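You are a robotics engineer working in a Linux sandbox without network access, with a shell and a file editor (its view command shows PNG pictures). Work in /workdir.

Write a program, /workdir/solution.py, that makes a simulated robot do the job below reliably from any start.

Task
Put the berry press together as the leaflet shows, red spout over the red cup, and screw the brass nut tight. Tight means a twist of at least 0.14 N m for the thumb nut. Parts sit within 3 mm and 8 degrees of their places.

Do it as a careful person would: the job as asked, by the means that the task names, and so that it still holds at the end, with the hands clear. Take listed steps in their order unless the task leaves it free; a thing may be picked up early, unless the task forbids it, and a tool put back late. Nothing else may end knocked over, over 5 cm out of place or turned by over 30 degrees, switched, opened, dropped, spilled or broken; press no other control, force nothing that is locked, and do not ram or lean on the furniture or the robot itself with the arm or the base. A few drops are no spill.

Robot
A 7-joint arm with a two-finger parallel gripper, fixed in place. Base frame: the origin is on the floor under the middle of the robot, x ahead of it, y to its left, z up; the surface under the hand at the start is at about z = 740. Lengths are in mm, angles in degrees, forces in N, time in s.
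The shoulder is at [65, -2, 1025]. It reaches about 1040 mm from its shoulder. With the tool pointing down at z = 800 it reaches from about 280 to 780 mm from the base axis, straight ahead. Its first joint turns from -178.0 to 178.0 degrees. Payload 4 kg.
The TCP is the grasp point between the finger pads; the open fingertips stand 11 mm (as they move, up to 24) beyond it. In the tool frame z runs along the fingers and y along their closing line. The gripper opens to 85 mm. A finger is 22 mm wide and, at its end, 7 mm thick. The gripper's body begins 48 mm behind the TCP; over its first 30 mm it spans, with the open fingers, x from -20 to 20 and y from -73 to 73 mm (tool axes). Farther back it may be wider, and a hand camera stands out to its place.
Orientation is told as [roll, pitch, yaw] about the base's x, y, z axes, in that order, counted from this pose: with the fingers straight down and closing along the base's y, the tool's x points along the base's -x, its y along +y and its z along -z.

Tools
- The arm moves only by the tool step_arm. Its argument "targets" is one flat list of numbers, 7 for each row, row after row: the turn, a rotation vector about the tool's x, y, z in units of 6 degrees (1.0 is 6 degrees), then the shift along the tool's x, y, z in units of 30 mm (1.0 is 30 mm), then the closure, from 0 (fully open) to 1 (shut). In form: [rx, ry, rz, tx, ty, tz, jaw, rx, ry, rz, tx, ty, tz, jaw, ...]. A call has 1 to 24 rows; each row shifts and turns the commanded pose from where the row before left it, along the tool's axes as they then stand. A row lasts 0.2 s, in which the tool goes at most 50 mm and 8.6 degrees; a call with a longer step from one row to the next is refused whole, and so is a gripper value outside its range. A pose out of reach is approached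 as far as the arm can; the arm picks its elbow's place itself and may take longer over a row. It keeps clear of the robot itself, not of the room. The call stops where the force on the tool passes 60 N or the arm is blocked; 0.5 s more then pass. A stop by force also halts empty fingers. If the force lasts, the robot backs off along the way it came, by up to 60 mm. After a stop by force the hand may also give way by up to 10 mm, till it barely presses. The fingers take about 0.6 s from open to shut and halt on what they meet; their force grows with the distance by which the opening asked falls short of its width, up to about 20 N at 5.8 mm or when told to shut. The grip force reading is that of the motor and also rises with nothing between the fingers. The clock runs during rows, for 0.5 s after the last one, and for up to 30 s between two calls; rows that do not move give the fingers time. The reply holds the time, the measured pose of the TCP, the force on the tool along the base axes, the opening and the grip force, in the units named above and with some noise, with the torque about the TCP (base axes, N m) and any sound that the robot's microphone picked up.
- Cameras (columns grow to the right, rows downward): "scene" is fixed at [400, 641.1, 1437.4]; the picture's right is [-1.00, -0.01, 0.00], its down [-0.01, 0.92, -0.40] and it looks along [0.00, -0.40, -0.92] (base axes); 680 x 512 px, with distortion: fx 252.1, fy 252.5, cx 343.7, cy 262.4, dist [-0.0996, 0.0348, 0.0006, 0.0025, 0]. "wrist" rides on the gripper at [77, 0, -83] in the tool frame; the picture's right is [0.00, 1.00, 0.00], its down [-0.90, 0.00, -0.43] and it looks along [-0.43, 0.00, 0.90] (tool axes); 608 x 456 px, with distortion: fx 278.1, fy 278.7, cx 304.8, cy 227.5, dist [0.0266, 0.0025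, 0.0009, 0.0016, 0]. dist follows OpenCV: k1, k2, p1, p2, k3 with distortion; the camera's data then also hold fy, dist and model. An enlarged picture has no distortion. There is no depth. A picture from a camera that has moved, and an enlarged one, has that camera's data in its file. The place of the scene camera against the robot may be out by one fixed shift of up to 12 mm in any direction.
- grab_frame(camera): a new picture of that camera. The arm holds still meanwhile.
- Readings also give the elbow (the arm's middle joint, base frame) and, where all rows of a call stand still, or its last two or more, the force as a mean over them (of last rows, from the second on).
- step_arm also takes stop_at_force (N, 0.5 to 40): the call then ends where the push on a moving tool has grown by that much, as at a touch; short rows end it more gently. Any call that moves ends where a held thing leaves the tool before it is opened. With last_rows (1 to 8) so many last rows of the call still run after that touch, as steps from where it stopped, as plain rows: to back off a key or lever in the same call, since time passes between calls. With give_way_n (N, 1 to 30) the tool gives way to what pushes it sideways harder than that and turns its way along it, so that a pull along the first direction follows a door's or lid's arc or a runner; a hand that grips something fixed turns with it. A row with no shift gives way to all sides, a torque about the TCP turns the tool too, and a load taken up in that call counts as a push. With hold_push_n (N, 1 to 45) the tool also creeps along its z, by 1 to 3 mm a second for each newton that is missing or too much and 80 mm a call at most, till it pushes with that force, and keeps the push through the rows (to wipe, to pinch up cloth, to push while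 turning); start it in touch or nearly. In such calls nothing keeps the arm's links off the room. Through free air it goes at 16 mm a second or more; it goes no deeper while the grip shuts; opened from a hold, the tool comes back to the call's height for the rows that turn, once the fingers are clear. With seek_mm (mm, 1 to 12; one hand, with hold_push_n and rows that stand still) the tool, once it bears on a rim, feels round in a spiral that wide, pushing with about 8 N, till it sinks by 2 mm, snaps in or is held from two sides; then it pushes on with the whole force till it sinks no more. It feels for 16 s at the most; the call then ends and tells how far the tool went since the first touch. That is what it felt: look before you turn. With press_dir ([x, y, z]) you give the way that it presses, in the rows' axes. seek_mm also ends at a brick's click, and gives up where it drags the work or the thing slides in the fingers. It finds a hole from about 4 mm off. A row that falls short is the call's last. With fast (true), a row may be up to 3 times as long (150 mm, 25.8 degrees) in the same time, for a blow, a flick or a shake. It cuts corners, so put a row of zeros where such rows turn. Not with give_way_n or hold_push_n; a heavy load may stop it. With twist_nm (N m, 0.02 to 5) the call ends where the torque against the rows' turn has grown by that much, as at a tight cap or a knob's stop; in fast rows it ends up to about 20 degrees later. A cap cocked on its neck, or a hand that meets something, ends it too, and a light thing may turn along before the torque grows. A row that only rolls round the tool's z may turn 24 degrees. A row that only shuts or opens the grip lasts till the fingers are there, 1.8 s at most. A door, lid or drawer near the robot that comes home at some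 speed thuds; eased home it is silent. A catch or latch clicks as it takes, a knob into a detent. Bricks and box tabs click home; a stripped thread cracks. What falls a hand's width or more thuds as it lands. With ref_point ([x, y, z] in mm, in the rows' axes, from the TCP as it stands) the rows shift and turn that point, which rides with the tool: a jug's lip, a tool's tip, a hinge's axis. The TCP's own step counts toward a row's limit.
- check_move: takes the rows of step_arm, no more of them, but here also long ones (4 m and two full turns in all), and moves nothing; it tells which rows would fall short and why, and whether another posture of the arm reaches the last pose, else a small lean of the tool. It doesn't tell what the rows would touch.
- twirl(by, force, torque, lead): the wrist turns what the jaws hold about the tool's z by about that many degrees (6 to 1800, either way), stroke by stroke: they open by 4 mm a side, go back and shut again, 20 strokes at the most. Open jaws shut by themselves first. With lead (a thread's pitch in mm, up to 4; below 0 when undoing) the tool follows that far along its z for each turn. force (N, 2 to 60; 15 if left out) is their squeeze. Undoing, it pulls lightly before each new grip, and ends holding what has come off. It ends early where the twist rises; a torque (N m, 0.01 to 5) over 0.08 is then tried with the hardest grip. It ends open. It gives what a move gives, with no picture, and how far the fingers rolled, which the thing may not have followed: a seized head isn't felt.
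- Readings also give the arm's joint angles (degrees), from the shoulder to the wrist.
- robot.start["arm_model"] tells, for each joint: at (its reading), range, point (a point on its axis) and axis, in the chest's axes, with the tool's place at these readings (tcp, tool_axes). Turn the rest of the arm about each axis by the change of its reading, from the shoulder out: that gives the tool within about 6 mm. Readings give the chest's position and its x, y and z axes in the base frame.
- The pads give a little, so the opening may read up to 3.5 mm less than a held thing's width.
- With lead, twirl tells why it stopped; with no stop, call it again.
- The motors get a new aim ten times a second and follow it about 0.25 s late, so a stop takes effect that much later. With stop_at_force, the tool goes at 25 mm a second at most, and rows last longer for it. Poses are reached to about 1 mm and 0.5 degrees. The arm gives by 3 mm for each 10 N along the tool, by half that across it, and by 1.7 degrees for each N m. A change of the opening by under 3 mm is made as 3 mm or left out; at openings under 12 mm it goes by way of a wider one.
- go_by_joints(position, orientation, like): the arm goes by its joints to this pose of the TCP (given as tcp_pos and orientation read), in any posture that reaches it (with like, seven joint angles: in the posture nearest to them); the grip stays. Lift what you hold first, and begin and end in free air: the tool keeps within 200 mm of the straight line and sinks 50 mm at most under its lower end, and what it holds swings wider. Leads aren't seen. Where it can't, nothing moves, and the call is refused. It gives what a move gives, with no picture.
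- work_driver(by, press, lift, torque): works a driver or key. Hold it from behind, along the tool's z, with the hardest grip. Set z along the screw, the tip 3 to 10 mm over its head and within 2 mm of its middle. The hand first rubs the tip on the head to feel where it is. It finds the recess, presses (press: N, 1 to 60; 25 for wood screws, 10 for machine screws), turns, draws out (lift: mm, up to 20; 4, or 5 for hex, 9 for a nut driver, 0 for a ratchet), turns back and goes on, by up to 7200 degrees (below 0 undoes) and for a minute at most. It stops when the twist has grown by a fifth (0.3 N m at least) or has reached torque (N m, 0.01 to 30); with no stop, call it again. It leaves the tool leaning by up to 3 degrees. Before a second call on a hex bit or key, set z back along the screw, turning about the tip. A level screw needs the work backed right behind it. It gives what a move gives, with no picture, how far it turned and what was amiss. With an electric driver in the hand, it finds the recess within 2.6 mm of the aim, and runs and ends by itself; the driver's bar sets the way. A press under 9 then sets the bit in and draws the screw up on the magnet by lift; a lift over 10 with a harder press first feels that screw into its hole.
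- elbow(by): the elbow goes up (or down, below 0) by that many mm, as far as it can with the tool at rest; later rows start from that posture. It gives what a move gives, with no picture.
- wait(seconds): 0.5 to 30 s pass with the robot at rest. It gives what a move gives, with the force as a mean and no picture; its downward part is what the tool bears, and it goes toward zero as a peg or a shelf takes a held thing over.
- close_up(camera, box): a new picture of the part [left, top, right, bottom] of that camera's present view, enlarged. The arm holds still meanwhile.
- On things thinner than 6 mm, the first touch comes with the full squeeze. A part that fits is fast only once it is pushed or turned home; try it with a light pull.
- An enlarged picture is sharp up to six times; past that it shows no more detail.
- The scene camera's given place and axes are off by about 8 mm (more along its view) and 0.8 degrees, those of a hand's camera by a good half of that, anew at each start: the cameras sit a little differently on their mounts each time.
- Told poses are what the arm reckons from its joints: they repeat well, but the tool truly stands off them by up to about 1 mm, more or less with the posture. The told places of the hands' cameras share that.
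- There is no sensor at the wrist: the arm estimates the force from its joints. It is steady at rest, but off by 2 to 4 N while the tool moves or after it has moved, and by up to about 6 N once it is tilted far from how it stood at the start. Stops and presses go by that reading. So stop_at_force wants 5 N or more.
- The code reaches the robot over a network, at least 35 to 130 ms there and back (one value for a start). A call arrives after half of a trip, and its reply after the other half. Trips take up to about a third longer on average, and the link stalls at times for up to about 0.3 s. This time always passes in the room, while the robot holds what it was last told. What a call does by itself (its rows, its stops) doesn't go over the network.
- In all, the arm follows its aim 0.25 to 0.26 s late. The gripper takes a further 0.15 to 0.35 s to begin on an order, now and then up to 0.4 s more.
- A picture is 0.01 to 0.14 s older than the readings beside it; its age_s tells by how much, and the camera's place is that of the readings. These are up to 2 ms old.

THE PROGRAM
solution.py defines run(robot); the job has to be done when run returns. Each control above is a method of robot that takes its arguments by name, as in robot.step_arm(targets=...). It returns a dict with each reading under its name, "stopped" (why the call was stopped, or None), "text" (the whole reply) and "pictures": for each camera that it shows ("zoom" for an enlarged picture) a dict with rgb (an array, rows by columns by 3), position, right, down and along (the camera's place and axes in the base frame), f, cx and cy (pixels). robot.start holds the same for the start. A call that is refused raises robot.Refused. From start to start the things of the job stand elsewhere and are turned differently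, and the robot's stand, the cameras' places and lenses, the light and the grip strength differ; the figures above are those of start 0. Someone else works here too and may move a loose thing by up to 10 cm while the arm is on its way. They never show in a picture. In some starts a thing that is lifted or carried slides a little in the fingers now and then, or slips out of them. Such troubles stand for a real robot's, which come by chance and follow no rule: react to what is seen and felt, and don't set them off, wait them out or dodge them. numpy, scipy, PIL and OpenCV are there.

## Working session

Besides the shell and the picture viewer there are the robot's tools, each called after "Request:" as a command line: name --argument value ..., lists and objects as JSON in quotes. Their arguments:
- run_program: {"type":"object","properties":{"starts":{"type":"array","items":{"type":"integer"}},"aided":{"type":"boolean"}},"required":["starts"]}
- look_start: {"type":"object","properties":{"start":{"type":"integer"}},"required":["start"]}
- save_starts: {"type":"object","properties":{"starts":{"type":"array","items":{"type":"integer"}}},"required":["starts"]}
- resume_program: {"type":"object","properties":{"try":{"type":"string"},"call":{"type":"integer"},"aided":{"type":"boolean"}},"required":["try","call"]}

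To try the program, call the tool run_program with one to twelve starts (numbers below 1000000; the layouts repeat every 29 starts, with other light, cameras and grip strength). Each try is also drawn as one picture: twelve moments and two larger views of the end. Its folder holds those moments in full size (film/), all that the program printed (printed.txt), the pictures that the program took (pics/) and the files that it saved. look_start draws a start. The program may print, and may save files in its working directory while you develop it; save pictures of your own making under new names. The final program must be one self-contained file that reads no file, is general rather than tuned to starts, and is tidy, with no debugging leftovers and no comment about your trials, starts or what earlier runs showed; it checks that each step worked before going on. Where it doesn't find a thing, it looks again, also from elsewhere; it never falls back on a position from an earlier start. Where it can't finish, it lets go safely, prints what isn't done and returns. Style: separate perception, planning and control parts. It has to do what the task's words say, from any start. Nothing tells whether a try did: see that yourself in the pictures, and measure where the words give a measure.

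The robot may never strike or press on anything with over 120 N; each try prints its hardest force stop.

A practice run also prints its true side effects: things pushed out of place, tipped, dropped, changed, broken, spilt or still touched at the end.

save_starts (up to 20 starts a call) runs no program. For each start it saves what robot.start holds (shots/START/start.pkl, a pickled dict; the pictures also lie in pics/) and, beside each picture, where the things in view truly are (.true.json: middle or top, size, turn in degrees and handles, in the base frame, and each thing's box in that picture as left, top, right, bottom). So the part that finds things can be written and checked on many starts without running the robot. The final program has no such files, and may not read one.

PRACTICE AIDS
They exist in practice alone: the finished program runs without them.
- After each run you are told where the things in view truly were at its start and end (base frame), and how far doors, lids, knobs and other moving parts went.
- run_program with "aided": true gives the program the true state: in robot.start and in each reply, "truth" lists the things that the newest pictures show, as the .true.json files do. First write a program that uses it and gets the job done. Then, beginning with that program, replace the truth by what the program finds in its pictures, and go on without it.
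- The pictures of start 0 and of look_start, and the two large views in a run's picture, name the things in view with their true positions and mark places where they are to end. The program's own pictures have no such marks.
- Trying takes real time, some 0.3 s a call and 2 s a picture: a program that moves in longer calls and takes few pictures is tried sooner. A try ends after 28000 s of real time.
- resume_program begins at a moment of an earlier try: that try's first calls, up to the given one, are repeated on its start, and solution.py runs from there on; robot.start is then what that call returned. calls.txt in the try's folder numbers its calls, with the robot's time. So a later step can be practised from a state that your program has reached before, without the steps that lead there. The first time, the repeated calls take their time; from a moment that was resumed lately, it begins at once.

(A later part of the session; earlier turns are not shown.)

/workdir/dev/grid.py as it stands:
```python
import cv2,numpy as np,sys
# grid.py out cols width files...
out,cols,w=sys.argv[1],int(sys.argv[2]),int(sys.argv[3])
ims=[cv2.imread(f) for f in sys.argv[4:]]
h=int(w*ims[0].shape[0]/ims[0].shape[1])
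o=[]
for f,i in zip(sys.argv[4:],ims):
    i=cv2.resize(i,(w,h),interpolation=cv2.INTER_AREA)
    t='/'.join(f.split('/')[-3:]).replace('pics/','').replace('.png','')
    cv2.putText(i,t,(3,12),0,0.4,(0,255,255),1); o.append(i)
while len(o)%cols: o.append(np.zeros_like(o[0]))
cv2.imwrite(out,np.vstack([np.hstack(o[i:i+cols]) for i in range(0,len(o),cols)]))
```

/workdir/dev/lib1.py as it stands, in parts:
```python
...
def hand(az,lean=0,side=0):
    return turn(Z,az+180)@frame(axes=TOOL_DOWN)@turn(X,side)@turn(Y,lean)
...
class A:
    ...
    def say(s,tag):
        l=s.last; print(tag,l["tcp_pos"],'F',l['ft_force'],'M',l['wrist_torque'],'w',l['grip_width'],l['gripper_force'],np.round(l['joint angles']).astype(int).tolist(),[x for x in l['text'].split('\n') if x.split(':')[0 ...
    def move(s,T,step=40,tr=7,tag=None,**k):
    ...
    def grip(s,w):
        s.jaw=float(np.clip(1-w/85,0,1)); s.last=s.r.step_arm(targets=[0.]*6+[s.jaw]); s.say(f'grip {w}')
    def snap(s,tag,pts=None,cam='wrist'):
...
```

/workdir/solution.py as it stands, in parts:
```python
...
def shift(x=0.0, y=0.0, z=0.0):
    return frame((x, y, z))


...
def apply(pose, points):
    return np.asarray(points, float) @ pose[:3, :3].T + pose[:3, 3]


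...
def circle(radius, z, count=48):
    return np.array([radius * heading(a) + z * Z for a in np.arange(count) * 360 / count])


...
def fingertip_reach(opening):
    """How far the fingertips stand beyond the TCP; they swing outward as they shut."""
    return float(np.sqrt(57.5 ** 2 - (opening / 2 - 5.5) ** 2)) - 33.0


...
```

```bash
cd /workdir; cat src/20_view.py src/25_fit.py dev/lib1.py dev/e5.py
```

```text
# ======================================================================================
# Perception
# ======================================================================================

class View:
    """A picture with its camera; a hand camera's told pose is corrected by the shared `mount`."""

    def __init__(self, picture, mount, tool, screens=()):
        self.rgb = np.asarray(picture["rgb"])
        self.size = np.array(self.rgb.shape[1::-1])
        self.focal = np.array([picture["f"], picture.get("fy", picture["f"])], float)
        self.centre = np.array([picture["cx"], picture["cy"]], float)
        self.distortion = np.array(picture.get("dist", np.zeros(5)), float)
        axes = np.array([picture[key] for key in ("right", "down", "along")], float).T
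        self.told = frame(picture["position"], Rotation.from_matrix(axes).as_matrix())
        self.mount, self.tool, self.screens = mount, tool, list(screens)
        self.smooth = np.sqrt(cv2.GaussianBlur(self.rgb.astype(np.float32), (0, 0), 0.8) + 8) * 16

    @property
    def pose(self):
        return self.told @ self.mount

    def project(self, points, pose=None):
        local = apply(inverse(self.pose if pose is None else pose), points)
        x, y = np.moveaxis(np.clip(local[..., :2] / np.maximum(local[..., 2:], 1.0), -2, 2), -1, 0)
        k1, k2, p1, p2, _ = self.distortion
        r2 = x * x + y * y
        gain = 1 + k1 * r2 + k2 * r2 * r2
        bent = [x * gain + 2 * p1 * x * y + p2 * (r2 + 2 * x * x), y * gain + 2 * p2 * x * y + p1 * (r2 + 2 * y * y)]
        return np.stack(bent, axis=-1) * self.focal + self.centre

    def on_level(self, pixels, z):
        """Where the rays through these pixels reach the height z."""
        matrix = np.array([[self.focal[0], 0, self.centre[0]], [0, self.focal[1], self.centre[1]], [0, 0, 1]])
        flat = cv2.undistortPoints(np.asarray(pixels, float).reshape(-1, 1, 2), matrix, self.distortion)[:, 0]
        rays = np.c_[flat, np.ones(len(flat))] @ self.pose[:3, :3].T
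        return self.pose[:3, 3] + rays * ((z - self.pose[2, 3]) / np.minimum(rays[:, 2:], -1e-3))

    def contains(self, pixels, margin=2):
        return np.all((pixels >= margin) & (pixels < self.size - 1 - margin), axis=-1)

    def scale(self, point):
        """Pixels per mm at a point."""
        return self.focal[0] / max((point - self.pose[:3, 3]) @ self.pose[:3, 2], 1.0)

    def sample(self, image, pixels):
        grid = pixels.astype(np.float32).reshape(len(pixels), -1, 2)
        values = cv2.remap(image, grid, None, cv2.INTER_LINEAR, borderMode=cv2.BORDER_REPLICATE)
        return values.reshape(pixels.shape[:-1] + image.shape[2:])


def hidden(points, eye, meshes):
    """Which points lie behind an opaque face of the meshes, seen from the eye."""
    rays = (points - eye).astype(np.float32)
    result = np.zeros(len(points), bool)
    for mesh in meshes:
        corners = mesh.faces - eye
        depth = np.sum(corners[:, 0] * mesh.normals, axis=1)
        front = (depth < 0) & (mesh.colours != CLEAR)
        corners, depth = corners[front], depth[front].astype(np.float32)
        walls = np.cross(corners, np.roll(corners, -1, axis=1)).astype(np.float32)
        behind = rays @ mesh.normals[front].T.astype(np.float32) < depth - 0.3
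        for k in range(4):
            behind &= rays @ walls[:, k].T <= 0
        result |= behind.any(axis=1)
    return result


def visible_edges(mesh, pose, view, count=500):
    """Points on the creases and outlines that the view shows, and their directions (own frame)."""
    eye = view.pose[:3, 3]
    own_eye = apply(inverse(pose), eye)
    facing = np.einsum("ijk,ik->ij", mesh.sides, own_eye - mesh.edges.mean(axis=1)) > 0
    edges = mesh.edges[(facing[:, 0] != facing[:, 1]) | (mesh.creased & facing.any(axis=1))]
    way = edges[:, 1] - edges[:, 0]
    ends = view.project(apply(pose, edges))
    lengths = np.linalg.norm(ends[:, 1] - ends[:, 0], axis=1) * view.contains(ends, -view.size[0] / 3).any(axis=1)
    marks = np.r_[0, np.cumsum(lengths)]
    spots = np.linspace(0, marks[-1], min(count, int(marks[-1] / 2)) + 2)[1:-1]
    index = np.searchsorted(marks, spots) - 1
    points = edges[index, 0] + way[index] * ((spots - marks[index]) / lengths[index])[:, None]
    world = apply(pose, points)
    keep = view.contains(view.project(world), 4) & ~hidden(points, own_eye, [mesh]) & ~hidden(world, eye, view.screens)
    return points[keep], unit(way[index])[keep]


def edge_normals(view, pose, points, ways):
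    pixels = view.project(apply(pose, points))
    along = unit(view.project(apply(pose, points + 0.2 * ways)) - pixels)
    return pixels, along[:, ::-1] * (1, -1)


def edge_profile(view, pixels, normals, reach):
    """The strength of the edges that cross each normal, from -reach to reach pixels."""
    steps = np.arange(-reach - 1, reach + 2)[None, :, None]
    along = normals[:, None, ::-1] * (1, -1)
    line = pixels[:, None] + steps * normals[:, None]
    colours = sum(view.sample(view.smooth, line + k * along) for k in (-3, -1.5, 0, 1.5, 3)) / 5
    return np.linalg.norm(colours[:, 2:] - colours[:, :-2], axis=2) / 2


def edge_candidates(view, pixels, normals, reach, count=4):
    """Offsets along each normal of its strongest edges, and their weights from 0 to 1."""
    strength = edge_profile(view, pixels, normals, int(reach) + 2)
    left, middle, right = strength[:, :-2], strength[:, 1:-1], strength[:, 2:]
    peaks = np.where((middle > left) & (middle >= right) & (middle > 1.5), middle, 0)
    offsets = np.arange(middle.shape[1]) - middle.shape[1] // 2 \
        + 0.5 * (left - right) / np.minimum(left - 2 * middle + right, -1e-6)
    best = np.argsort(-peaks, axis=1)[:, :count]
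    peaks = np.take_along_axis(peaks, best, axis=1)
    return np.take_along_axis(offsets, best, axis=1), peaks / (peaks + 6)


@dataclass
class Fit:
    pose: np.ndarray
    score: float


def edge_field(view, blur):
    """Edge strength times (cos, sin) of twice the edge's direction, spread over `blur` pixels."""
    dx, dy = (cv2.Sobel(view.smooth, cv2.CV_32F, *order, scale=0.125) for order in ((1, 0), (0, 1)))
    xx, xy, yy = (dx * dx).sum(axis=2), (dx * dy).sum(axis=2), (dy * dy).sum(axis=2)
    return cv2.GaussianBlur(np.dstack([xx - yy, 2 * xy]) / (xx + yy + 30)[..., None], (0, 0), max(blur, 0.7))


def search_poses(mesh, pose, views, anchor, spread):
    """A few distinct poses that lay the mesh's edges on the pictures' edges.

    The pose is varied in the frame `anchor`, by about `spread` (three shifts, three turns)."""
    rng = np.random.default_rng(1)
    spread = np.asarray(spread, float)
    tracks = []
    for view in views:
        points, ways = visible_edges(mesh, pose, view, 260)
        if len(points):
            normals = edge_normals(view, pose, points, ways)[1]
            double = np.c_[normals[:, 0] ** 2 - normals[:, 1] ** 2, 2 * normals[:, 0] * normals[:, 1]]
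            tracks.append((view, apply(inverse(anchor) @ pose, points), double))
    leaders, width = np.zeros((1, 6)), spread
    for blur in max(spread[:3].max(), 1.5) * np.array([0.45, 0.3, 0.18, 0.1]):
        steps = np.vstack([leaders, leaders[rng.integers(len(leaders), size=1200)] + rng.normal(size=(1200, 6)) * width])
        spins = Rotation.from_rotvec(steps[:, 3:], degrees=True).as_matrix()
        merit = np.zeros(len(steps))
        for view, points, double in tracks:
            pixels = view.project(apply(anchor, points @ spins.transpose(0, 2, 1) + steps[:, None, :3]))
            response = view.sample(edge_field(view, blur * view.scale(pose[:3, 3])), pixels)
            merit += np.sum(response * double, axis=(1, 2))
        leaders, width = steps[np.argsort(-merit)[:30]], width * 0.45
    distinct = []
    for step in leaders:
        if len(distinct) < 3 and all(np.max(np.abs(step - other) / (spread + 1e-6)) > 0.3 for other in distinct):
            distinct.append(step)
    return [anchor @ twist(step) @ inverse(anchor) @ pose for step in distinct]


def match_edges(view, pose, points, ways, tolerance):
    """For each edge point: pixel, normal, offset in pixels to the likeliest picture edge, and weight."""
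    pixels, normals = edge_normals(view, pose, points, ways)
    sigma = max(tolerance * view.scale(pose[:3, 3]), 0.9)
    offsets, weights = edge_candidates(view, pixels, normals, 2.5 * sigma)
    weights = weights * np.exp(-0.5 * (offsets / sigma) ** 2)
    return pixels, normals, offsets[np.arange(len(offsets)), weights.argmax(axis=1)], weights.max(axis=1)


def refine_pose(mesh, pose, views, anchor, spread):
    """Least-squares fit of the mesh's edges; the score is the share of them found in the pictures."""
    nudges = [anchor @ twist(0.01 * row) @ inverse(anchor) for row in np.eye(6)]
    stiffness = np.diag(0.3 / np.maximum(spread, 1e-4) ** 2)
    tracks, score = [], 0.0
    for count, tolerance in enumerate((1.2, 0.9, 0.7, 0.5, 0.4, 0.3, 0.25, 0.25)):
        if count % 3 == 0:
            tracks = [(view, *visible_edges(mesh, pose, view)) for view in views]
            tracks = [track for track in tracks if len(track[1]) > 20]
        if not tracks:
            return Fit(pose, 0.0)
        matrix, vector, found = stiffness.copy(), np.zeros(6), []
        for view, points, ways in tracks:
            pixels, normals, offsets, weights = match_edges(view, pose, points, ways, tolerance)
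            slopes = np.array([np.sum((view.project(apply(nudge @ pose, points)) - pixels) * normals, axis=1) / 0.01
                               for nudge in nudges])
            matrix += (slopes * weights) @ slopes.T
            vector += (slopes * weights) @ offsets
            found.append(weights)
        pose = anchor @ twist(np.linalg.solve(matrix, vector)) @ inverse(anchor) @ pose
        score = float(np.mean(np.minimum(np.concatenate(found) / 0.45, 1)))
    return Fit(pose, score)


def fit_pose(mesh, pose, views, anchor, spread):
    starts = [pose] + search_poses(mesh, pose, views, anchor, spread)
    return max((refine_pose(mesh, start, views, anchor, spread) for start in starts), key=lambda fit: fit.score)

import pickle
def hand(az,lean=0,side=0):
    return turn(Z,az+180)@frame(axes=TOOL_DOWN)@turn(X,side)@turn(Y,lean)
def tool_of(r): return frame(r['tcp_pos'],Rotation.from_euler('xyz',r['orientation'],degrees=True).as_matrix()@TOOL_DOWN)
MOUNT=twist(np.array([1.29,-.46,-8.89,-.17,.01,-.08]))
class A:
    def __init__(s,robot,jaw=0.):
        s.r=robot; s.last=robot.start; s.jaw=jaw; s.n=0
    @property
    def T(s): return tool_of(s.last)
    def say(s,tag):
        l=s.last; print(tag,l["tcp_pos"],'F',l['ft_force'],'M',l['wrist_torque'],'w',l['grip_width'],l['gripper_force'],np.round(l['joint angles']).astype(int).tolist(),[x for x in l['text'].split('\n') if x.split(':')[0] not in ('time','tcp_pos','orientation','ft_force','wrist_torque','grip_width','gripper_force','joint angles','elbow','chest position','chest axes','mean force') and not x.startswith('joints allow')])
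    def move(s,T,step=40,tr=7,tag=None,**k):
        T0=s.T; d,a=separation(T0,T); n=max(1,int(np.ceil(max(d/step,a/tr))))
        P=[between(T0,T,i/n) for i in range(n+1)]; rows=[]
        for p,q in zip(P,P[1:]):
            u=untwist(inverse(p)@q); rows.append(list(u[3:]/6)+list(u[:3]/30)+[s.jaw])
        for i in range(0,n,24):
            s.last=s.r.step_arm(targets=[float(x) for r in rows[i:i+24] for x in r],**k)
            if s.last['stopped']: break
        if tag or s.last['stopped'] or separation(s.T,T)[0]>2: s.say(f'{tag} err {(s.T-T)[:3,3].round(1)} {separation(s.T,T)[1]:.2f}')
        if 'out of reach' in s.last['text']: raise SystemExit
    def grip(s,w):
        s.jaw=float(np.clip(1-w/85,0,1)); s.last=s.r.step_arm(targets=[0.]*6+[s.jaw]); s.say(f'grip {w}')
    def snap(s,tag,pts=None,cam='wrist'):
        box=None
        if pts is not None:
            C=s.T@frame((77,0,-83),np.array([[0,1,0],[-.9028,0,-.43],[-.43,0,.9028]]).T)@MOUNT
            l=apply(inverse(C),pts); u=l[:,:2]/l[:,2:]*278+[304.8,227.5]
            lo=np.maximum(u.min(0)-10,0); hi=np.minimum(u.max(0)+10,[608,456]); c=(lo+hi)/2; h=max((hi-lo)[1]/2,(hi-lo)[0]*3/8,38)
            c=np.clip(c,[h*4/3,h],[608-h*4/3,456-h]); box=[int(c[0]-h*4/3),int(c[1]-h),int(c[0]+h*4/3),int(c[1]+h)]
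        r=s.r.grab_frame(camera=cam) if box is None else s.r.close_up(camera=cam,box=box)
        p=list(r['pictures'].values())[0]; T=s.T
        d=dict(p); d['tool']=(T[:3,3],T[:3,:3]); d['truth']=r.get('truth'); d['width']=s.last['grip_width']
        cv2.imwrite(f'x{s.n:03d}_{tag}.png',p['rgb'][...,::-1]); del d['rgb']
        pickle.dump(d,open(f'x{s.n:03d}_{tag}.pkl','wb')); s.n+=1
        return View(p,MOUNT,T,[hand_shape(s.last['grip_width']+1)[0].at(T)])
    def inhand(s,tag,mesh,held,sym=True):
        pose=s.T@held; v=s.snap(tag,apply(pose,mesh.faces.reshape(-1,3)))
        f=fit_pose(mesh,pose,[v],frame(s.T[:3,3],pose[:3,:3]),(2,2,2,3,3,0 if sym else 3))
        im=v.rgb[...,::-1].copy(); p,w=visible_edges(mesh,f.pose,v,500)
        for u in v.project(apply(f.pose,p)).round().astype(int): im[u[1],u[0]]=(255,0,0)
        cv2.imwrite(f'o{s.n-1:03d}_{tag}.png',im)
        print('inhand',tag,round(f.score,2),untwist(inverse(pose)@f.pose).round(1),'at',f.pose[:3,3].round(1),'tilt',round(tilt(f.pose),1))
        return inverse(s.T)@f.pose
def up(T,z): T=T.copy(); T[2,3]=z; return T
FOOT=shift(456.6,532.1,739)@turn(Z,-39.6)
def pick(a,T,op,w):
    if a.T[2,3]<1040: a.move(up(a.T,1040))
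    a.move(up(T,1040)); a.grip(op); a.move(shift(z=40)@T); a.move(T,step=10,tag='at',stop_at_force=10); a.grip(0)
    a.move(shift(z=60)@T,step=15,tag='lift')
def thread_on(a,name,mesh,held,seat,sym=True,entry=0,spare=0):
    held=a.inhand(name,mesh,held,sym)
    over=up(seat,739+ROD_TOP+12-entry)
    a.move(up(a.T,(over@inverse(held))[2,3]+15)); a.move(shift(z=15)@over@inverse(held)); a.move(over@inverse(held),tag='over')
    held=a.inhand(name,mesh,held,sym)
    for i in range(2): a.move(shift(z=-6)@over@inverse(held),tag='fine')
    a.move(shift(z=-30)@over@inverse(held),step=3,tag='in',stop_at_force=8)
    a.move(shift(z=-6)@seat@inverse(held),step=6,tag='down',stop_at_force=8)
    print('part z',(a.T@held)[:3,3].round(1)-[0,0,739])
    a.inhand(name,mesh,held,sym)
def grasp(h,phi,lean,w,r=0,side=0,depth=0):
    return turn(Z,phi)@shift(0,r,h)@hand(0,lean,side)@shift(z=depth-fingertip_reach(w))
def locate(a,name,mesh,az,z0=0,yawfree=False,off=(0,0)):
    if a.T[2,3]<1040: a.move(up(a.T,1040))
    t={'centre':KNOWN[name]}
    C=shift(t['centre'][0],t['centre'][1],739+z0+30); T=C@hand(az,30)@shift(z=-150)@shift(x=-5)
    a.move(up(T,1040)); a.move(T)
    r=a.r.grab_frame(camera='wrist'); t=[t for t in r['truth'] if t['name']==name][0]
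    P=shift(t['centre'][0],t['centre'][1],739+z0)@turn(Z,t['yaw'])@shift(*off)
    v=a.snap(name.split()[-1],apply(P,mesh.faces.reshape(-1,3)))
    f=fit_pose(mesh,P,[v],P,(2,2,1,0,0,2 if yawfree else 0)); print('locate',name,round(f.score,2),untwist(f.pose).round(1),t['centre'])
    return f.pose
def pick2(a,T,op,back=40):
    a.grip(op); a.move(shift(z=back)@T); a.move(T,step=10,tag='at',stop_at_force=10); a.grip(0)
    a.move(shift(z=60)@T,step=15,tag='lift')
def settle(a,T):
    for i in range(6):
        a.move(T)
        if np.linalg.norm((a.T-T)[:2,3])<0.45: break
    print('settled',i,(a.T-T)[:3,3].round(1))
def lower(a,name,mesh,held,seat,top,sym=True,f=8):
    held=a.inhand(name,mesh,held,sym)
    over=up(seat,739+top+10)
    a.move(up(a.T,(over@inverse(held))[2,3]+25)); a.move(shift(z=25)@over@inverse(held)); a.move(over@inverse(held))
    held=a.inhand(name,mesh,held,sym)
    settle(a,shift(z=-6)@over@inverse(held))
    a.move(shift(z=-6)@seat@inverse(held),step=4,tag='down',stop_at_force=f)
    print('part z',(a.T@held)[:3,3].round(1)-[0,0,739])
    return a.inhand(name,mesh,held,sym)
KNOWN={'cone sieve':(150,550),'auger':(483,274),'hopper':(627,327),'berry press crank':(365,348),'thumb nut':(581,184)}
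def run(robot):
    a=A(robot,0.75); AX=frame(FOOT[:3,3])
    v=a.snap('top',apply(AX,circle(20,210))); f=fit_pose(auger_shape(),FOOT@shift(z=105),[v],FOOT@shift(z=210),(1,1,1,0,0,3)); print(f.score,untwist(f.pose).round(1))
    SQ=frame(f.pose[:3,3],f.pose[:3,:3])
    P=locate(a,'berry press crank',crank_shape(),67,0,True,(-42,0)); G=shift(0,0,4)@hand(180,0)@shift(z=-fingertip_reach(26))
    pick2(a,P@G,50)
    lower(a,'crank',crank_shape(),inverse(G),SQ@shift(z=94)@turn(Z,0),228,False,10)
    a.grip(40); a.move(a.T@shift(z=-50),step=10,tag='away')
    P=locate(a,'thumb nut',nut_shape(),20); P=frame(P[:3,3])@turn(Z,20); G=shift(0,0,5)@hand(0,0)@shift(z=-fingertip_reach(29))
    pick2(a,P@G,55)
    lower(a,'nut',nut_shape(),inverse(G),AX@shift(z=214)@turn(Z,53),228,True,6)
```

```bash
cd /workdir; tail -12 runs/010_start0/calls.txt; ls runs/010_start0 runs/010_start0/film; cat dev/lib0.py; cat dev/ba.py; cat dev/a.py
```

```text
172 240.0 s step_arm
173 242.8 s step_arm
174 243.6 s step_arm
175 243.7 s close_up
176 244.7 s step_arm
177 245.5 s step_arm
178 247.0 s step_arm
179 247.8 s step_arm
180 248.6 s step_arm
181 249.3 s step_arm
182 251.0 s step_arm
183 251.0 s close_up
runs/010_start0:
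calls.txt
film
film.png
o002_crank.png
o003_crank.png
o004_crank.png
o006_nut.png
o007_nut.png
o008_nut.png
pics
printed.txt
solution.py
x000_top.pkl
x000_top.png
x001_crank.pkl
x001_crank.png
x002_crank.pkl
x002_crank.png
x003_crank.pkl
x003_crank.png
x004_crank.pkl
x004_crank.png
x005_nut.pkl
x005_nut.png
x006_nut.pkl
x006_nut.png
x007_nut.pkl
x007_nut.png
x008_nut.pkl
x008_nut.png

runs/010_start0/film:
00_84s.png
01_96s.png
02_104s.png
03_117s.png
04_130s.png
05_150s.png
06_159s.png
07_177s.png
08_197s.png
09_220s.png
10_233s.png
11_251s.png
import numpy as np, cv2, pickle
from scipy.spatial.transform import Rotation as Rot
R0=np.diag([-1.,1,-1])
def rot(axis,deg): return Rot.from_rotvec(np.radians(deg)*np.array(axis,float)/np.linalg.norm(axis)).as_matrix()
def pose_of(r): return np.array(r['tcp_pos'],float), Rot.from_euler('xyz',r['orientation'],degrees=True).as_matrix()@R0
def tool(yaw,lean=0,side=0):
    """yaw about base z; lean about tool y (positive: camera comes over the top); side about tool x"""
    return rot([0,0,1],yaw)@R0@rot([1,0,0],side)@rot([0,1,0],lean)
class Arm:
    def __init__(s,robot):
        s.r=robot; s.last=robot.start; s.jaw=0.; s.log=[]; s.n=0
    def pose(s): return pose_of(s.last)
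    def rows(s,p1,R1,step=45,turn=8,jaw=None):
        p0,Ra=s.pose(); w=Rot.from_matrix(Ra.T@R1).as_rotvec(degrees=True)
        n=max(1,int(np.ceil(max(np.linalg.norm(p1-p0)/step,np.linalg.norm(w)/turn))))
        out=[];R=Ra
        for i in range(n):
            out.append(list(w/n/6)+list(R.T@(p1-p0)/n/30)+[s.jaw]); R=R@Rot.from_rotvec(w/n,degrees=True).as_matrix()
        return out
    def send(s,rows,**k):
        for i in range(0,len(rows),24):
            s.last=s.r.step_arm(targets=[float(x) for r in rows[i:i+24] for x in r],**k)
            if s.last['stopped']: print('STOP',s.last['stopped']); break
        return s.last
    def move(s,p,R=None,step=45,turn=8,**k):
        p=np.array(p,float)
        if R is None: R=s.pose()[1]
        s.send(s.rows(p,R,step,turn),**k)
        q,Q=s.pose()
        print('move',p.round(1),'err',(q-p).round(1),np.round(np.degrees(Rot.from_matrix(Q@R.T).magnitude()),2),'F',s.last['ft_force'],'w',s.last['grip_width'],s.last['joint angles'],list(s.last['pictures']))
        return s.last
    def grip(s,w):
        s.jaw=float(np.clip(1-w/85,0,1)); s.send([[0]*6+[s.jaw]])
        print('grip',w,s.last['grip_width'],s.last['gripper_force'])
    def snap(s,tag,box=None,cam='wrist'):
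        r=s.r.grab_frame(camera=cam) if box is None else s.r.close_up(camera=cam,box=[int(b) for b in box])
        p=list(r['pictures'].values())[0]
        d=dict(p); d['tag']=tag; d['tool']=s.pose(); d['truth']=r.get('truth'); d['width']=s.last['grip_width']; d['joints']=s.last['joint angles']
        cv2.imwrite(f'x{s.n:03d}_{tag}.png',p['rgb'][...,::-1]); del d['rgb']
        pickle.dump(d,open(f'x{s.n:03d}_{tag}.pkl','wb')); s.n+=1
        return p
CAM=np.array([77,0,-83.]); CAX=np.array([-0.43,0,0.9028])
def look_pose(X,yaw,off,dist):
    """camera axis 'off' degrees from straight down, aimed at X"""
    R=tool(yaw,25.47-off)
    return np.array(X,float)-R@(CAM+CAX*dist),R
def proj(p,X):
    d=np.array(X,float)-p['position']
    x,y=d@p['right']/(d@p['along']),d@p['down']/(d@p['along'])
    k1,k2,p1,p2,k3=p.get('dist',[0]*5); r2=x*x+y*y; g=1+k1*r2+k2*r2*r2
    return p['cx']+p['f']*x*g,p['cy']+p['f']*y*g
class Kin:
    def __init__(s,start):
        m=start['arm_model']; C=np.array(start['chest axes'],float).T; c=np.array(start['chest position'],float)
        s.at=np.array(m['at']); s.rng=np.array(m['range']); s.pt=np.array(m['point'])@C.T+c
        s.ax=np.array(m['axis'])@C.T; s.ax/=np.linalg.norm(s.ax,axis=1)[:,None]
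        s.p,s.R=pose_of(start)
    def fk(s,q):
        Rs=Rot.from_rotvec(s.ax*np.radians(q-s.at)[:,None]).as_matrix()
        R=np.eye(3);t=np.zeros(3);P=[];A=[]
        for i in range(7):
            P.append(R@s.pt[i]+t);A.append(R@s.ax[i])
            t=t+R@(s.pt[i]-Rs[i]@s.pt[i]);R=R@Rs[i]
        return R@s.p+t,R@s.R,np.array(P),np.array(A)
    def ik(s,p,R,q=None):
        if q is None:
            w=p-309.5*R[:,2]-s.pt[1]; az=np.degrees(np.arctan2(w[1],w[0]))
            q=np.array([az,30,0,70,0,60,0.]); Q=s.fk(q)[1]
            d=Rot.from_matrix(Q.T@R).as_quat(); q[6]=-((np.degrees(2*np.arctan2(d[2],d[3]))+180)%360-180)
        q=np.array(q,float)
        for it in range(60):
            a,Q,P,A=s.fk(q)
            e=np.r_[p-a,300*Rot.from_matrix(R@Q.T).as_rotvec()]
            if np.linalg.norm(e)<0.3: return q
            J=np.vstack([np.cross(A,a-P).T,300*A.T]); J[:,2]=0
            d=J.T@np.linalg.solve(J@J.T+100*np.eye(6),e)
            q+=np.degrees(d)*min(1,0.4/np.abs(d).max())
            q[3]=max(q[3],8)
        return None
def goto(a,p,R):
    q=a.kin.ik(np.array(p,float),R)
    if q is None: print('no ik',p); return False
    o=Rot.from_matrix(R@R0.T).as_euler('xyz',degrees=True)
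    try: a.last=a.r.go_by_joints(position=[float(x) for x in p],orientation=[float(x) for x in o],like=[float(x) for x in q])
    except a.r.Refused as e: print('refused',e); return False
    print('goto',np.round(p),q.round(),a.last['joint angles'],(a.pose()[0]-p).round(1),a.last['time'])
    return True
exec(open('dev/dimfit.py').read())
from scipy.optimize import least_squares
def rays(v,px):
    K=np.array([[v.focal[0],0,v.centre[0]],[0,v.focal[1],v.centre[1]],[0,0,1]])
    f=cv2.undistortPoints(np.asarray(px,float).reshape(-1,1,2),K,v.distortion)[:,0]
    return unit(np.c_[f,np.ones(len(f))])
def ba(vs):
    sift=cv2.SIFT_create(1500,contrastThreshold=0.02); F=[]
    for v in vs:
        k,d=sift.detectAndCompute(cv2.cvtColor(v.rgb,cv2.COLOR_RGB2GRAY),None)
        F.append((rays(v,np.array([x.pt for x in k])-0.25),d))
    M=[]
    def res(x,M,full=False):
        m=twist(x); out=[]
        for i,j,a,b in M:
            A=vs[i].told@m;B=vs[j].told@m; a=a@A[:3,:3].T;b=b@B[:3,:3].T; t=B[:3,3]-A[:3,3]
            n=np.cross(a,b); s=(n*n).sum(1); da=(np.cross(t,b)*n).sum(1)/s; db=(np.cross(t,a)*n).sum(1)/s
            gap=n@t/np.sqrt(s); r=gap/(0.4+np.hypot(da,db)*0.0008)
            out.append((r,da,db,np.sqrt(s)) if full else r)
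        return out if full else np.concatenate(out)
    for i in range(len(vs)):
        for j in range(i):
            if np.linalg.norm(vs[i].told[:3,3]-vs[j].told[:3,3])<40: continue
            m=[a for a,b in cv2.BFMatcher().knnMatch(F[i][1],F[j][1],k=2) if a.distance<0.75*b.distance]
            if len(m)<8: continue
            e=(i,j,F[i][0][[a.queryIdx for a in m]],F[j][0][[a.trainIdx for a in m]])
            r,da,db,s=res(np.zeros(6),[e],True)[0]; ok=(abs(r)<20)&(da>150)&(db>150)&(s>0.03)&(da<2500)
            if ok.sum()>=8: M.append((i,j,e[2][ok],e[3][ok]))
    x=np.zeros(6)
    for sc in (5,2,1,0.5):
        o=least_squares(res,x,args=(M,),loss='cauchy',f_scale=sc); x=o.x
    print(len(M),len(o.fun),np.median(abs(o.fun)).round(2),x.round(2),np.sqrt(np.diag(np.linalg.inv(o.jac.T@o.jac))).round(2))
    return x
if __name__=='__main__':
    f4=[f for f in sorted(glob.glob('runs/004_start0/x*.png')) if '_z' not in f]
    f5=[f for f in sorted(glob.glob('runs/005_start0/x*.png')) if '_z' not in f and 'grip' not in f and 'fing' not in f]
    ba([load(f) for f in f4]); ba([load(f) for f in f5]); x=ba([load(f) for f in f4+f5+glob.glob('runs/005_start0/x00[159]*png')])
    pickle.dump(twist(x),open('dev/mount0.pkl','wb'))
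import json,glob,sys,pickle
for s in map(int,sys.argv[1:]):
    d={}
    for c in ('wrist','scene'):
        for t in json.load(open(f'shots/{s}/pics/000_{c}.true.json'))['things']: d[t['name']]=t
    st=pickle.load(open(f'shots/{s}/start.pkl','rb'))
    print('start',s,st['tcp_pos'],st['orientation'],st['joint angles'], 'cam',st['pictures']['scene']['position'],st['pictures']['scene']['f'],st['pictures']['wrist']['f'])
    o=[]
    for n,t in d.items():
        if 'size' not in t: o.append(str(t)); continue
        o.append(f"{n.replace('berry press ','')}{[int(x) for x in t['centre']]}y{int(t['yaw'])}"+(f" TILT{t['tilt']} {t['size']}" if t['tilt'] else '')+(f" z0={t['foot_top_z'][0]}" if t['foot_top_z'][0]!=740 else ''))
    print('   ',' '.join(o).replace(', ',','))
```

View /workdir/start0/pics/000_scene.png

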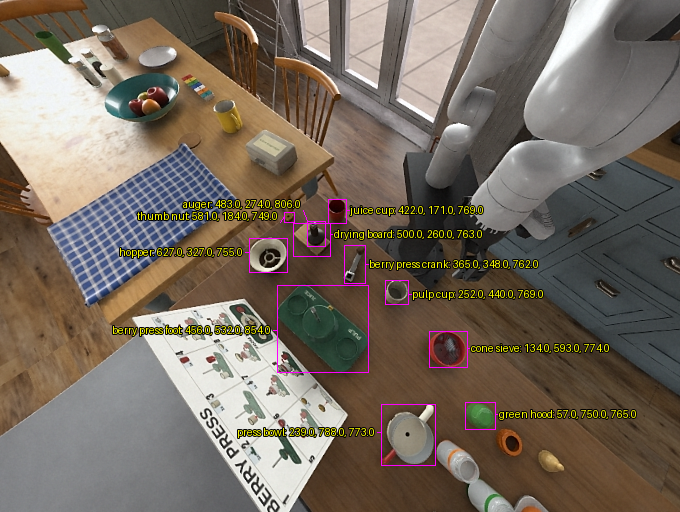

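```bash
cd /workdir; cat > dev/e6.py <<'EOF'
def run(robot):
    a=A(robot,1.0); a.last=robot.wait(seconds=0.5); a.say('begin')
    pts=apply(shift(456.6,532.1,950),circle(30,0))
    for i in range(5):
        a.last=robot.twirl(by=360,force=15,torque=0.2,lead=1.25); print(a.last['text']); a.snap('tw',pts)
EOF
cat src/00* src/1* src/2* dev/lib1.py dev/e6.py > solution.py
```

```text
(no output)
```

Request:
resume_program --try "010_start0" --call 183 --aided true

```text
start 0: the program ran to its end; ended at 419 s after 11 calls; force stops 0; side effects: none; picture: runs/011_start0/film.png
truly, at the start (base frame, mm): berry press foot middle [456.0, 532.0, 854.0], turned -40.0 degrees; pulp cup middle [252.0, 440.0, 769.0], turned -169.0 degrees; juice cup middle [422.0, 171.0, 769.0], turned -15.0 degrees; press bowl middle [239.0, 788.0, 773.0], turned 43.0 degrees; cone sieve middle [134.0, 593.0, 774.0], turned -71.0 degrees; auger middle [483.0, 274.0, 806.0], turned -42.0 degrees; hopper middle [627.0, 327.0, 755.0], turned -90.0 degrees; berry press crank middle [365.0, 348.0, 762.0], turned -113.0 degrees; thumb nut middle [581.0, 184.0, 749.0], turned 152.0 degrees; green hood middle [57.0, 750.0, 765.0], turned -45.0 degrees; drying board middle [500.0, 260.0, 763.0], turned -42.0 degrees
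truly, at the end (base frame, mm): berry press foot middle [456.0, 532.0, 854.0], turned -40.0 degrees; pulp cup middle [386.0, 590.0, 785.0], turned -152.0 degrees; juice cup middle [526.0, 475.0, 785.0], turned -20.0 degrees; press bowl middle [455.0, 534.0, 857.0], turned -40.0 degrees; cone sieve middle [455.0, 532.0, 874.0], turned -85.0 degrees; auger middle [456.0, 532.0, 898.0], turned -39.0 degrees; hopper middle [456.0, 532.0, 916.0], turned -68.0 degrees; berry press crank middle [490.0, 505.0, 957.0], turned -39.0 degrees; thumb nut middle [456.0, 532.0, 965.0], turned -177.0 degrees; leaflet middle [601.0, 673.0, 873.0], turned -44.0 degrees; drying board middle [500.0, 260.0, 763.0], turned -41.0 degrees
truly, parts that move: egg box lid turns from 0 (shut) to 150 (open) degrees: -0 at the start, -0 to -0 on the way, -0 at the end
begin [456.3, 531.8, 991.3] F [0.8, -0.2, 0.3] M [0.27, 0.23, -0.01] w 30.0 20.2 [45, 62, -50, 24, 44, 102, -10] []
time: 285.4
tcp_pos: [456.6, 532.0, 989.2]
orientation: [0.1, 0.1, -127.5]
ft_force: [2.5, 2.5, -1.9]
mean force: [2.46, 2.57, -1.93]
wrist_torque: [-0.27, 0.37, -0.1]
grip_width: 45.2
gripper_force: 0.0
joint angles: [47.9, 58.9, -29.5, 24.4, 25.4, 99.3, -7.3]
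elbow: [305.0, 261.9, 1245.0]
chest position: [-0.0, -0.2, 1024.9]
chest axes: [[1.0, 0.0, 0.0], [0.0, 1.0, 0.0], [0.0, 0.0, 1.0]]
fingers rolled: 360.0
strokes: 4
time: 318.6
tcp_pos: [456.8, 532.3, 988.2]
orientation: [0.4, -0.1, -127.6]
ft_force: [0.3, 2.5, -1.0]
mean force: [0.34, 2.38, -1.08]
wrist_torque: [-0.1, 0.13, -0.13]
grip_width: 45.2
gripper_force: 0.1
joint angles: [50.0, 57.9, -17.8, 24.6, 15.6, 98.6, -4.9]
elbow: [293.0, 268.9, 1250.0]
chest position: [-0.0, -0.2, 1024.9]
chest axes: [[1.0, 0.0, 0.0], [0.0, 1.0, 0.0], [0.0, 0.0, 1.0]]
fingers rolled: 360.0
strokes: 4
time: 351.9
tcp_pos: [456.7, 532.2, 986.9]
orientation: [0.3, -0.2, -128.0]
ft_force: [2.8, 4.5, -0.7]
mean force: [2.65, 4.55, -0.69]
wrist_torque: [-0.25, 0.42, -0.21]
grip_width: 45.2
gripper_force: 0.1
joint angles: [51.1, 57.7, -11.4, 24.5, 10.0, 98.4, -3.9]
elbow: [286.9, 273.2, 1251.1]
chest position: [-0.0, -0.2, 1024.9]
chest axes: [[1.0, 0.0, 0.0], [0.0, 1.0, 0.0], [0.0, 0.0, 1.0]]
fingers rolled: 360.0
strokes: 4
time: 385.1
tcp_pos: [456.4, 532.1, 985.6]
orientation: [0.5, -0.2, -128.3]
ft_force: [-1.2, 4.0, -0.8]
mean force: [-1.01, 4.0, -0.73]
wrist_torque: [-0.3, -0.22, -0.21]
grip_width: 45.2
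gripper_force: 0.0
joint angles: [51.9, 57.4, -7.7, 25.0, 7.1, 98.0, -3.5]
elbow: [283.0, 275.2, 1252.1]
chest position: [-0.0, -0.2, 1024.9]
chest axes: [[1.0, 0.0, 0.0], [0.0, 1.0, 0.0], [0.0, 0.0, 1.0]]
fingers rolled: 360.0
strokes: 4
time: 418.6
tcp_pos: [457.2, 533.1, 983.4]
orientation: [0.7, 0.2, -128.2]
ft_force: [1.6, 3.1, 0.4]
mean force: [1.63, 2.99, 0.31]
wrist_torque: [-0.22, 0.29, -0.11]
grip_width: 45.2
gripper_force: 0.1
joint angles: [52.1, 56.8, -6.6, 26.7, 6.3, 96.5, -3.2]
elbow: [280.0, 273.8, 1256.1]
chest position: [-0.0, -0.2, 1024.9]
chest axes: [[1.0, 0.0, 0.0], [0.0, 1.0, 0.0], [0.0, 0.0, 1.0]]
fingers rolled: 360.0
strokes: 4
```

```bash
cd /workdir; python3 dev/grid.py view/g.png 3 500 runs/010_start0/x008_nut.png runs/011_start0/x00*.png; cat runs/011_start0/calls.txt | tail -12; cat runs/010_start0/printed.txt | tail -12
```

```text
183 251.0 s close_up
184 252.1 s wait
185 285.4 s twirl
186 285.5 s close_up
187 318.6 s twirl
188 318.8 s close_up
189 351.9 s twirl
190 352.0 s close_up
191 385.1 s twirl
192 385.2 s close_up
193 418.6 s twirl
194 418.7 s close_up
None err [2.5 0.6 3.4] 0.50 [509.0, 157.5, 1043.4] F [0.5, 2.0, -0.8] M [-0.1, 0.14, -0.38] w 39.6 0.1 [-41, 17, -74, 108, 33, 41, -28] []
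locate thumb nut 0.77 [580.4 183.8 740.3  -0.   -0.  152. ] [581.0, 184.0, 749.0]
grip 55 [506.9, 157.4, 897.2] F [-0.2, 0.2, -0.4] M [0.16, 0.15, -0.03] w 54.8 0.0 [-8, 23, -34, 125, 71, 14, -67] []
at err [ 0.2 -0.5  0.2] 0.14 [580.6, 183.3, 769.3] F [0.4, 2.6, -1.1] M [-0.14, 0.15, -0.09] w 54.8 0.1 [-4, 60, -45, 82, 46, 58, -32] []
grip 0 [580.3, 183.5, 769.7] F [0.4, 1.5, -1.3] M [-0.05, 0.08, -0.19] w 30.0 20.1 [-4, 59, -45, 82, 46, 57, -33] []
lift err [ 0.5 -0.1 -0.9] 0.10 [580.9, 183.7, 828.2] F [-0.2, 2.6, -4.6] M [-0.1, 0.04, -0.08] w 30.0 20.5 [-5, 55, -49, 80, 43, 64, -30] []
inhand nut 0.91 [ 1.   0.1 -1.2 -0.   0.2 -0. ] at [581.8 184.2 798.2] tilt 0.1
inhand nut 0.92 [-0.1 -0.1 -0.1  0.  -0.1  0. ] at [456.5 532.5 977.7] tilt 0.1
settled 5 [ 0.  -0.4 -0.5]
down err [ 0.2  0.3 14. ] 0.36 [456.3, 531.7, 991.1] F [0.8, 0.8, 0.4] M [0.19, 0.19, -0.02] w 30.0 19.9 [45, 61, -50, 25, 44, 101, -11] ["stopped in row 5: the force on the tool changed by as much as was asked; the commanded pose now lies on the row's line, as far along as the tool got"]
part z [457.  532.5 222. ]
inhand nut 0.95 [ 0.   0.1  0.2  0.3 -0.  -0. ] at [456.9 532.6 961.2] tilt 0.5
```

View /workdir/view/g.png

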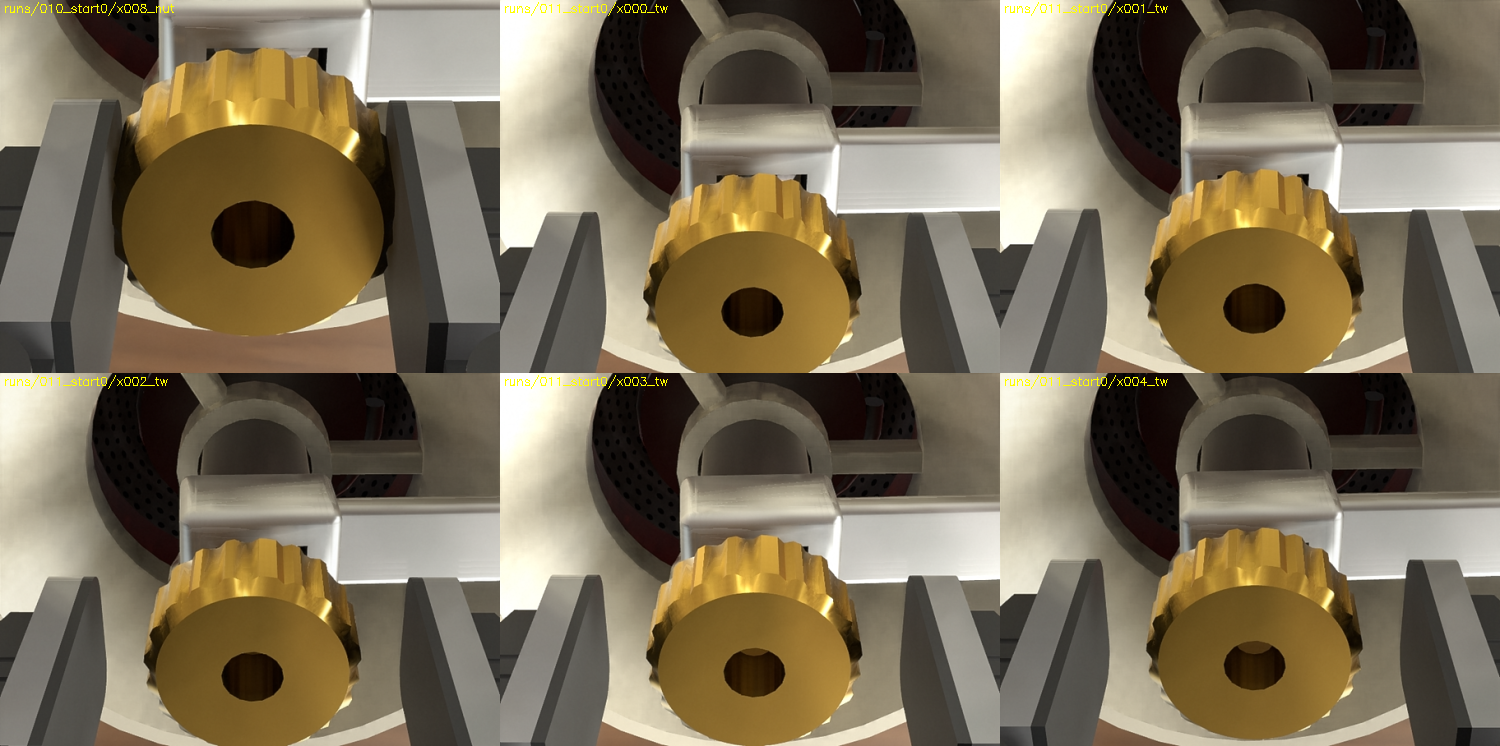

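```bash
cd /workdir; cat > dev/e6.py <<'EOF'
def run(robot):
    a=A(robot,1.0); a.last=robot.wait(seconds=0.5); a.say('begin')
    pts=apply(shift(456.6,532.1,950),circle(30,0))
    for i in range(4):
        a.last=robot.twirl(by=720,force=15,torque=0.25,lead=1.25); a.say('tw'); print(a.last['stopped'],[k for k in a.last]); a.snap('tw',pts)
EOF
cat src/00* src/1* src/2* dev/lib1.py dev/e6.py > solution.py
```

```text
(no output)
```

Request:
resume_program --try "011_start0" --call 194 --aided true

```text
start 0: the program ran to its end; ended at 499 s after 9 calls; force stops 0; side effects: none; picture: runs/012_start0/film.png
truly, at the start (base frame, mm): berry press foot middle [456.0, 532.0, 854.0], turned -40.0 degrees; pulp cup middle [252.0, 440.0, 769.0], turned -169.0 degrees; juice cup middle [422.0, 171.0, 769.0], turned -15.0 degrees; press bowl middle [239.0, 788.0, 773.0], turned 43.0 degrees; cone sieve middle [134.0, 593.0, 774.0], turned -71.0 degrees; auger middle [483.0, 274.0, 806.0], turned -42.0 degrees; hopper middle [627.0, 327.0, 755.0], turned -90.0 degrees; berry press crank middle [365.0, 348.0, 762.0], turned -113.0 degrees; thumb nut middle [581.0, 184.0, 749.0], turned 152.0 degrees; green hood middle [57.0, 750.0, 765.0], turned -45.0 degrees; drying board middle [500.0, 260.0, 763.0], turned -42.0 degrees
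truly, at the end (base frame, mm): berry press foot middle [456.0, 532.0, 854.0], turned -40.0 degrees; pulp cup middle [386.0, 590.0, 785.0], turned -152.0 degrees; juice cup middle [526.0, 475.0, 785.0], turned -20.0 degrees; press bowl middle [455.0, 534.0, 857.0], turned -40.0 degrees; cone sieve middle [456.0, 532.0, 874.0], turned -85.0 degrees; auger middle [456.0, 533.0, 898.0], turned -40.0 degrees; hopper middle [456.0, 532.0, 916.0], turned -68.0 degrees; berry press crank middle [490.0, 505.0, 957.0], turned -40.0 degrees; thumb nut middle [456.0, 532.0, 964.0], turned -175.0 degrees; leaflet middle [601.0, 673.0, 873.0], turned -44.0 degrees; drying board middle [500.0, 260.0, 763.0], turned -41.0 degrees
begin [457.0, 532.9, 983.6] F [1.5, 3.0, 0.3] M [-0.22, 0.27, -0.13] w 45.2 0.0 [52, 57, -7, 27, 6, 96, -3] []
tw [456.7, 532.3, 982.6] F [1.6, 1.7, -2.1] M [0.02, 0.41, -0.05] w 45.6 0.0 [53, 56, -4, 27, 4, 96, -22] ['fingers rolled: 353.0', 'strokes: 5', 'stopped: the twist at the wrist rose to the torque asked for']
the twist at the wrist rose to the torque asked for ['stopped', 'text', 'time', 'tcp_pos', 'orientation', 'ft_force', 'mean force', 'wrist_torque', 'grip_width', 'gripper_force', 'joint angles', 'elbow', 'chest position', 'chest axes', 'fingers rolled', 'strokes', 'truth', 'pictures']
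tw [456.6, 532.2, 982.7] F [0.8, -0.1, -0.1] M [0.35, 0.18, 0.09] w 44.8 0.0 [53, 56, -3, 27, 3, 96, -24] ['fingers rolled: 1.0', 'strokes: 2', 'stopped: the twist at the wrist rose to the torque asked for']
the twist at the wrist rose to the torque asked for ['stopped', 'text', 'time', 'tcp_pos', 'orientation', 'ft_force', 'mean force', 'wrist_torque', 'grip_width', 'gripper_force', 'joint angles', 'elbow', 'chest position', 'chest axes', 'fingers rolled', 'strokes', 'truth', 'pictures']
tw [457.0, 532.2, 982.7] F [0.3, 2.7, -2.6] M [-0.09, -0.1, -0.05] w 44.8 0.0 [54, 56, 1, 27, 0, 96, -53] ['fingers rolled: 22.0', 'strokes: 2', 'stopped: the twist at the wrist rose to the torque asked for']
the twist at the wrist rose to the torque asked for ['stopped', 'text', 'time', 'tcp_pos', 'orientation', 'ft_force', 'mean force', 'wrist_torque', 'grip_width', 'gripper_force', 'joint angles', 'elbow', 'chest position', 'chest axes', 'fingers rolled', 'strokes', 'truth', 'pictures']
tw [456.5, 532.3, 982.7] F [2.6, 2.2, 0.0] M [-0.07, 0.42, -0.08] w 44.8 0.0 [54, 56, 5, 27, -4, 96, -82] ['fingers rolled: 22.0', 'strokes: 2', 'stopped: the twist at the wrist rose to the torque asked for']
the twist at the wrist rose to the torque asked for ['stopped', 'text', 'time', 'tcp_pos', 'orientation', 'ft_force', 'mean force', 'wrist_torque', 'grip_width', 'gripper_force', 'joint angles', 'elbow', 'chest position', 'chest axes', 'fingers rolled', 'strokes', 'truth', 'pictures']
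```

```bash
cd /workdir
cat > dev/e6.py <<'EOF'
def run(robot):
    a=A(robot,0.45); a.last=robot.wait(seconds=0.5); a.say('begin')
    pts=apply(shift(456.6,532.1,950),circle(30,0))
    C=shift(456.6,532.2,740+220.7+11.5)
    a.move(C@hand(53+45,0,0)@shift(z=5-fingertip_reach(29)))
    T=C@hand(53,11)@shift(z=5-fingertip_reach(29)); a.move(T,tag='lean')
    for i in range(3):
        a.last=robot.twirl(by=900,force=15,torque=0.25,lead=1.25); a.say('tw'); print(a.last['orientation']); a.snap('tw',pts)
        if a.last['stopped']: break
    C=shift(456.6,532.2,740+214.5+11.5)
    a.move(C@hand(53,0)@shift(z=5-fingertip_reach(29))); a.grip(0)
    for s in [2]*6+[-2]*12:
        a.last=robot.step_arm(targets=[0,0,s/6,0,0,0,1]+[0,0,0,0,0,0,1]*3); print(s,a.last['orientation'][2],a.last['wrist_torque'][2])
    a.grip(45)
EOF
cat src/00* src/1* src/2* dev/lib1.py dev/e6.py > solution.py
```

```text
(no output)
```

Request:
resume_program --try "011_start0" --call 186 --aided true

```text
start 0: the program ran to its end; ended at 425 s after 28 calls; force stops 0; side effects: none; picture: runs/013_start0/film.png
truly, at the start (base frame, mm): berry press foot middle [456.0, 532.0, 854.0], turned -40.0 degrees; pulp cup middle [252.0, 440.0, 769.0], turned -169.0 degrees; juice cup middle [422.0, 171.0, 769.0], turned -15.0 degrees; press bowl middle [239.0, 788.0, 773.0], turned 43.0 degrees; cone sieve middle [134.0, 593.0, 774.0], turned -71.0 degrees; auger middle [483.0, 274.0, 806.0], turned -42.0 degrees; hopper middle [627.0, 327.0, 755.0], turned -90.0 degrees; berry press crank middle [365.0, 348.0, 762.0], turned -113.0 degrees; thumb nut middle [581.0, 184.0, 749.0], turned 152.0 degrees; green hood middle [57.0, 750.0, 765.0], turned -45.0 degrees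; drying board middle [500.0, 260.0, 763.0], turned -42.0 degrees
truly, at the end (base frame, mm): berry press foot middle [456.0, 532.0, 854.0], turned -40.0 degrees; pulp cup middle [386.0, 590.0, 785.0], turned -152.0 degrees; juice cup middle [526.0, 475.0, 785.0], turned -20.0 degrees; press bowl middle [455.0, 533.0, 857.0], turned -40.0 degrees; cone sieve middle [456.0, 532.0, 874.0], turned -85.0 degrees; auger middle [456.0, 532.0, 898.0], turned -34.0 degrees; hopper middle [455.0, 531.0, 916.0], turned -68.0 degrees; berry press crank middle [492.0, 508.0, 957.0], turned -34.0 degrees; thumb nut middle [456.0, 532.0, 966.0], turned 124.0 degrees; leaflet middle [601.0, 673.0, 873.0], turned -44.0 degrees; drying board middle [500.0, 260.0, 763.0], turned -41.0 degrees
begin [456.7, 532.2, 989.2] F [2.6, 2.5, -1.8] M [-0.26, 0.38, -0.08] w 45.2 0.0 [48, 59, -30, 24, 25, 99, -7] []
lean err [-0.3  0.2 -0.2] 0.29 [454.1, 529.5, 990.4] F [1.1, 1.3, -1.8] M [0.08, 0.32, -0.15] w 45.2 0.1 [42, 46, -28, 52, 22, 75, -12] []
tw [454.3, 529.2, 993.1] F [1.3, 1.8, -1.0] M [0.02, 0.13, -0.23] w 45.6 0.0 [62, 43, 20, 54, -15, 73, -152] ['fingers rolled: 880.0', 'strokes: 6']
[-4.3, -10.7, 73.5]
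tw [453.7, 526.7, 1001.0] F [-0.7, 0.9, -2.0] M [0.22, -0.18, -0.13] w 0.0 12.8 [49, 42, -8, 54, 6, 72, -22] ['fingers rolled: 254.0', 'strokes: 3', 'stopped: the grip shut on nothing']
[-4.4, 11.0, -146.6]
grip 0 [457.2, 532.8, 985.5] F [-1.4, 1.9, 0.5] M [0.05, 0.05, -0.2] w 29.2 19.6 [51, 57, -10, 26, 9, 97, -3] []
2 -129.2 -0.19
2 -131.0 -0.11
2 -132.8 -0.17
2 -134.8 -0.21
2 -136.8 -0.17
2 -139.1 -0.12
-2 -137.2 -0.29
-2 -135.0 -0.35
-2 -133.2 -0.23
-2 -130.9 -0.12
-2 -129.1 -0.05
-2 -127.0 -0.06
-2 -125.0 -0.08
-2 -123.0 -0.13
-2 -121.2 -0.17
-2 -119.3 -0.07
-2 -116.9 -0.22
-2 -115.3 -0.23
grip 45 [457.0, 532.3, 984.8] F [1.4, 3.2, 0.5] M [-0.28, 0.12, -0.25] w 45.6 0.0 [51, 57, -12, 26, 10, 97, 9] []
```

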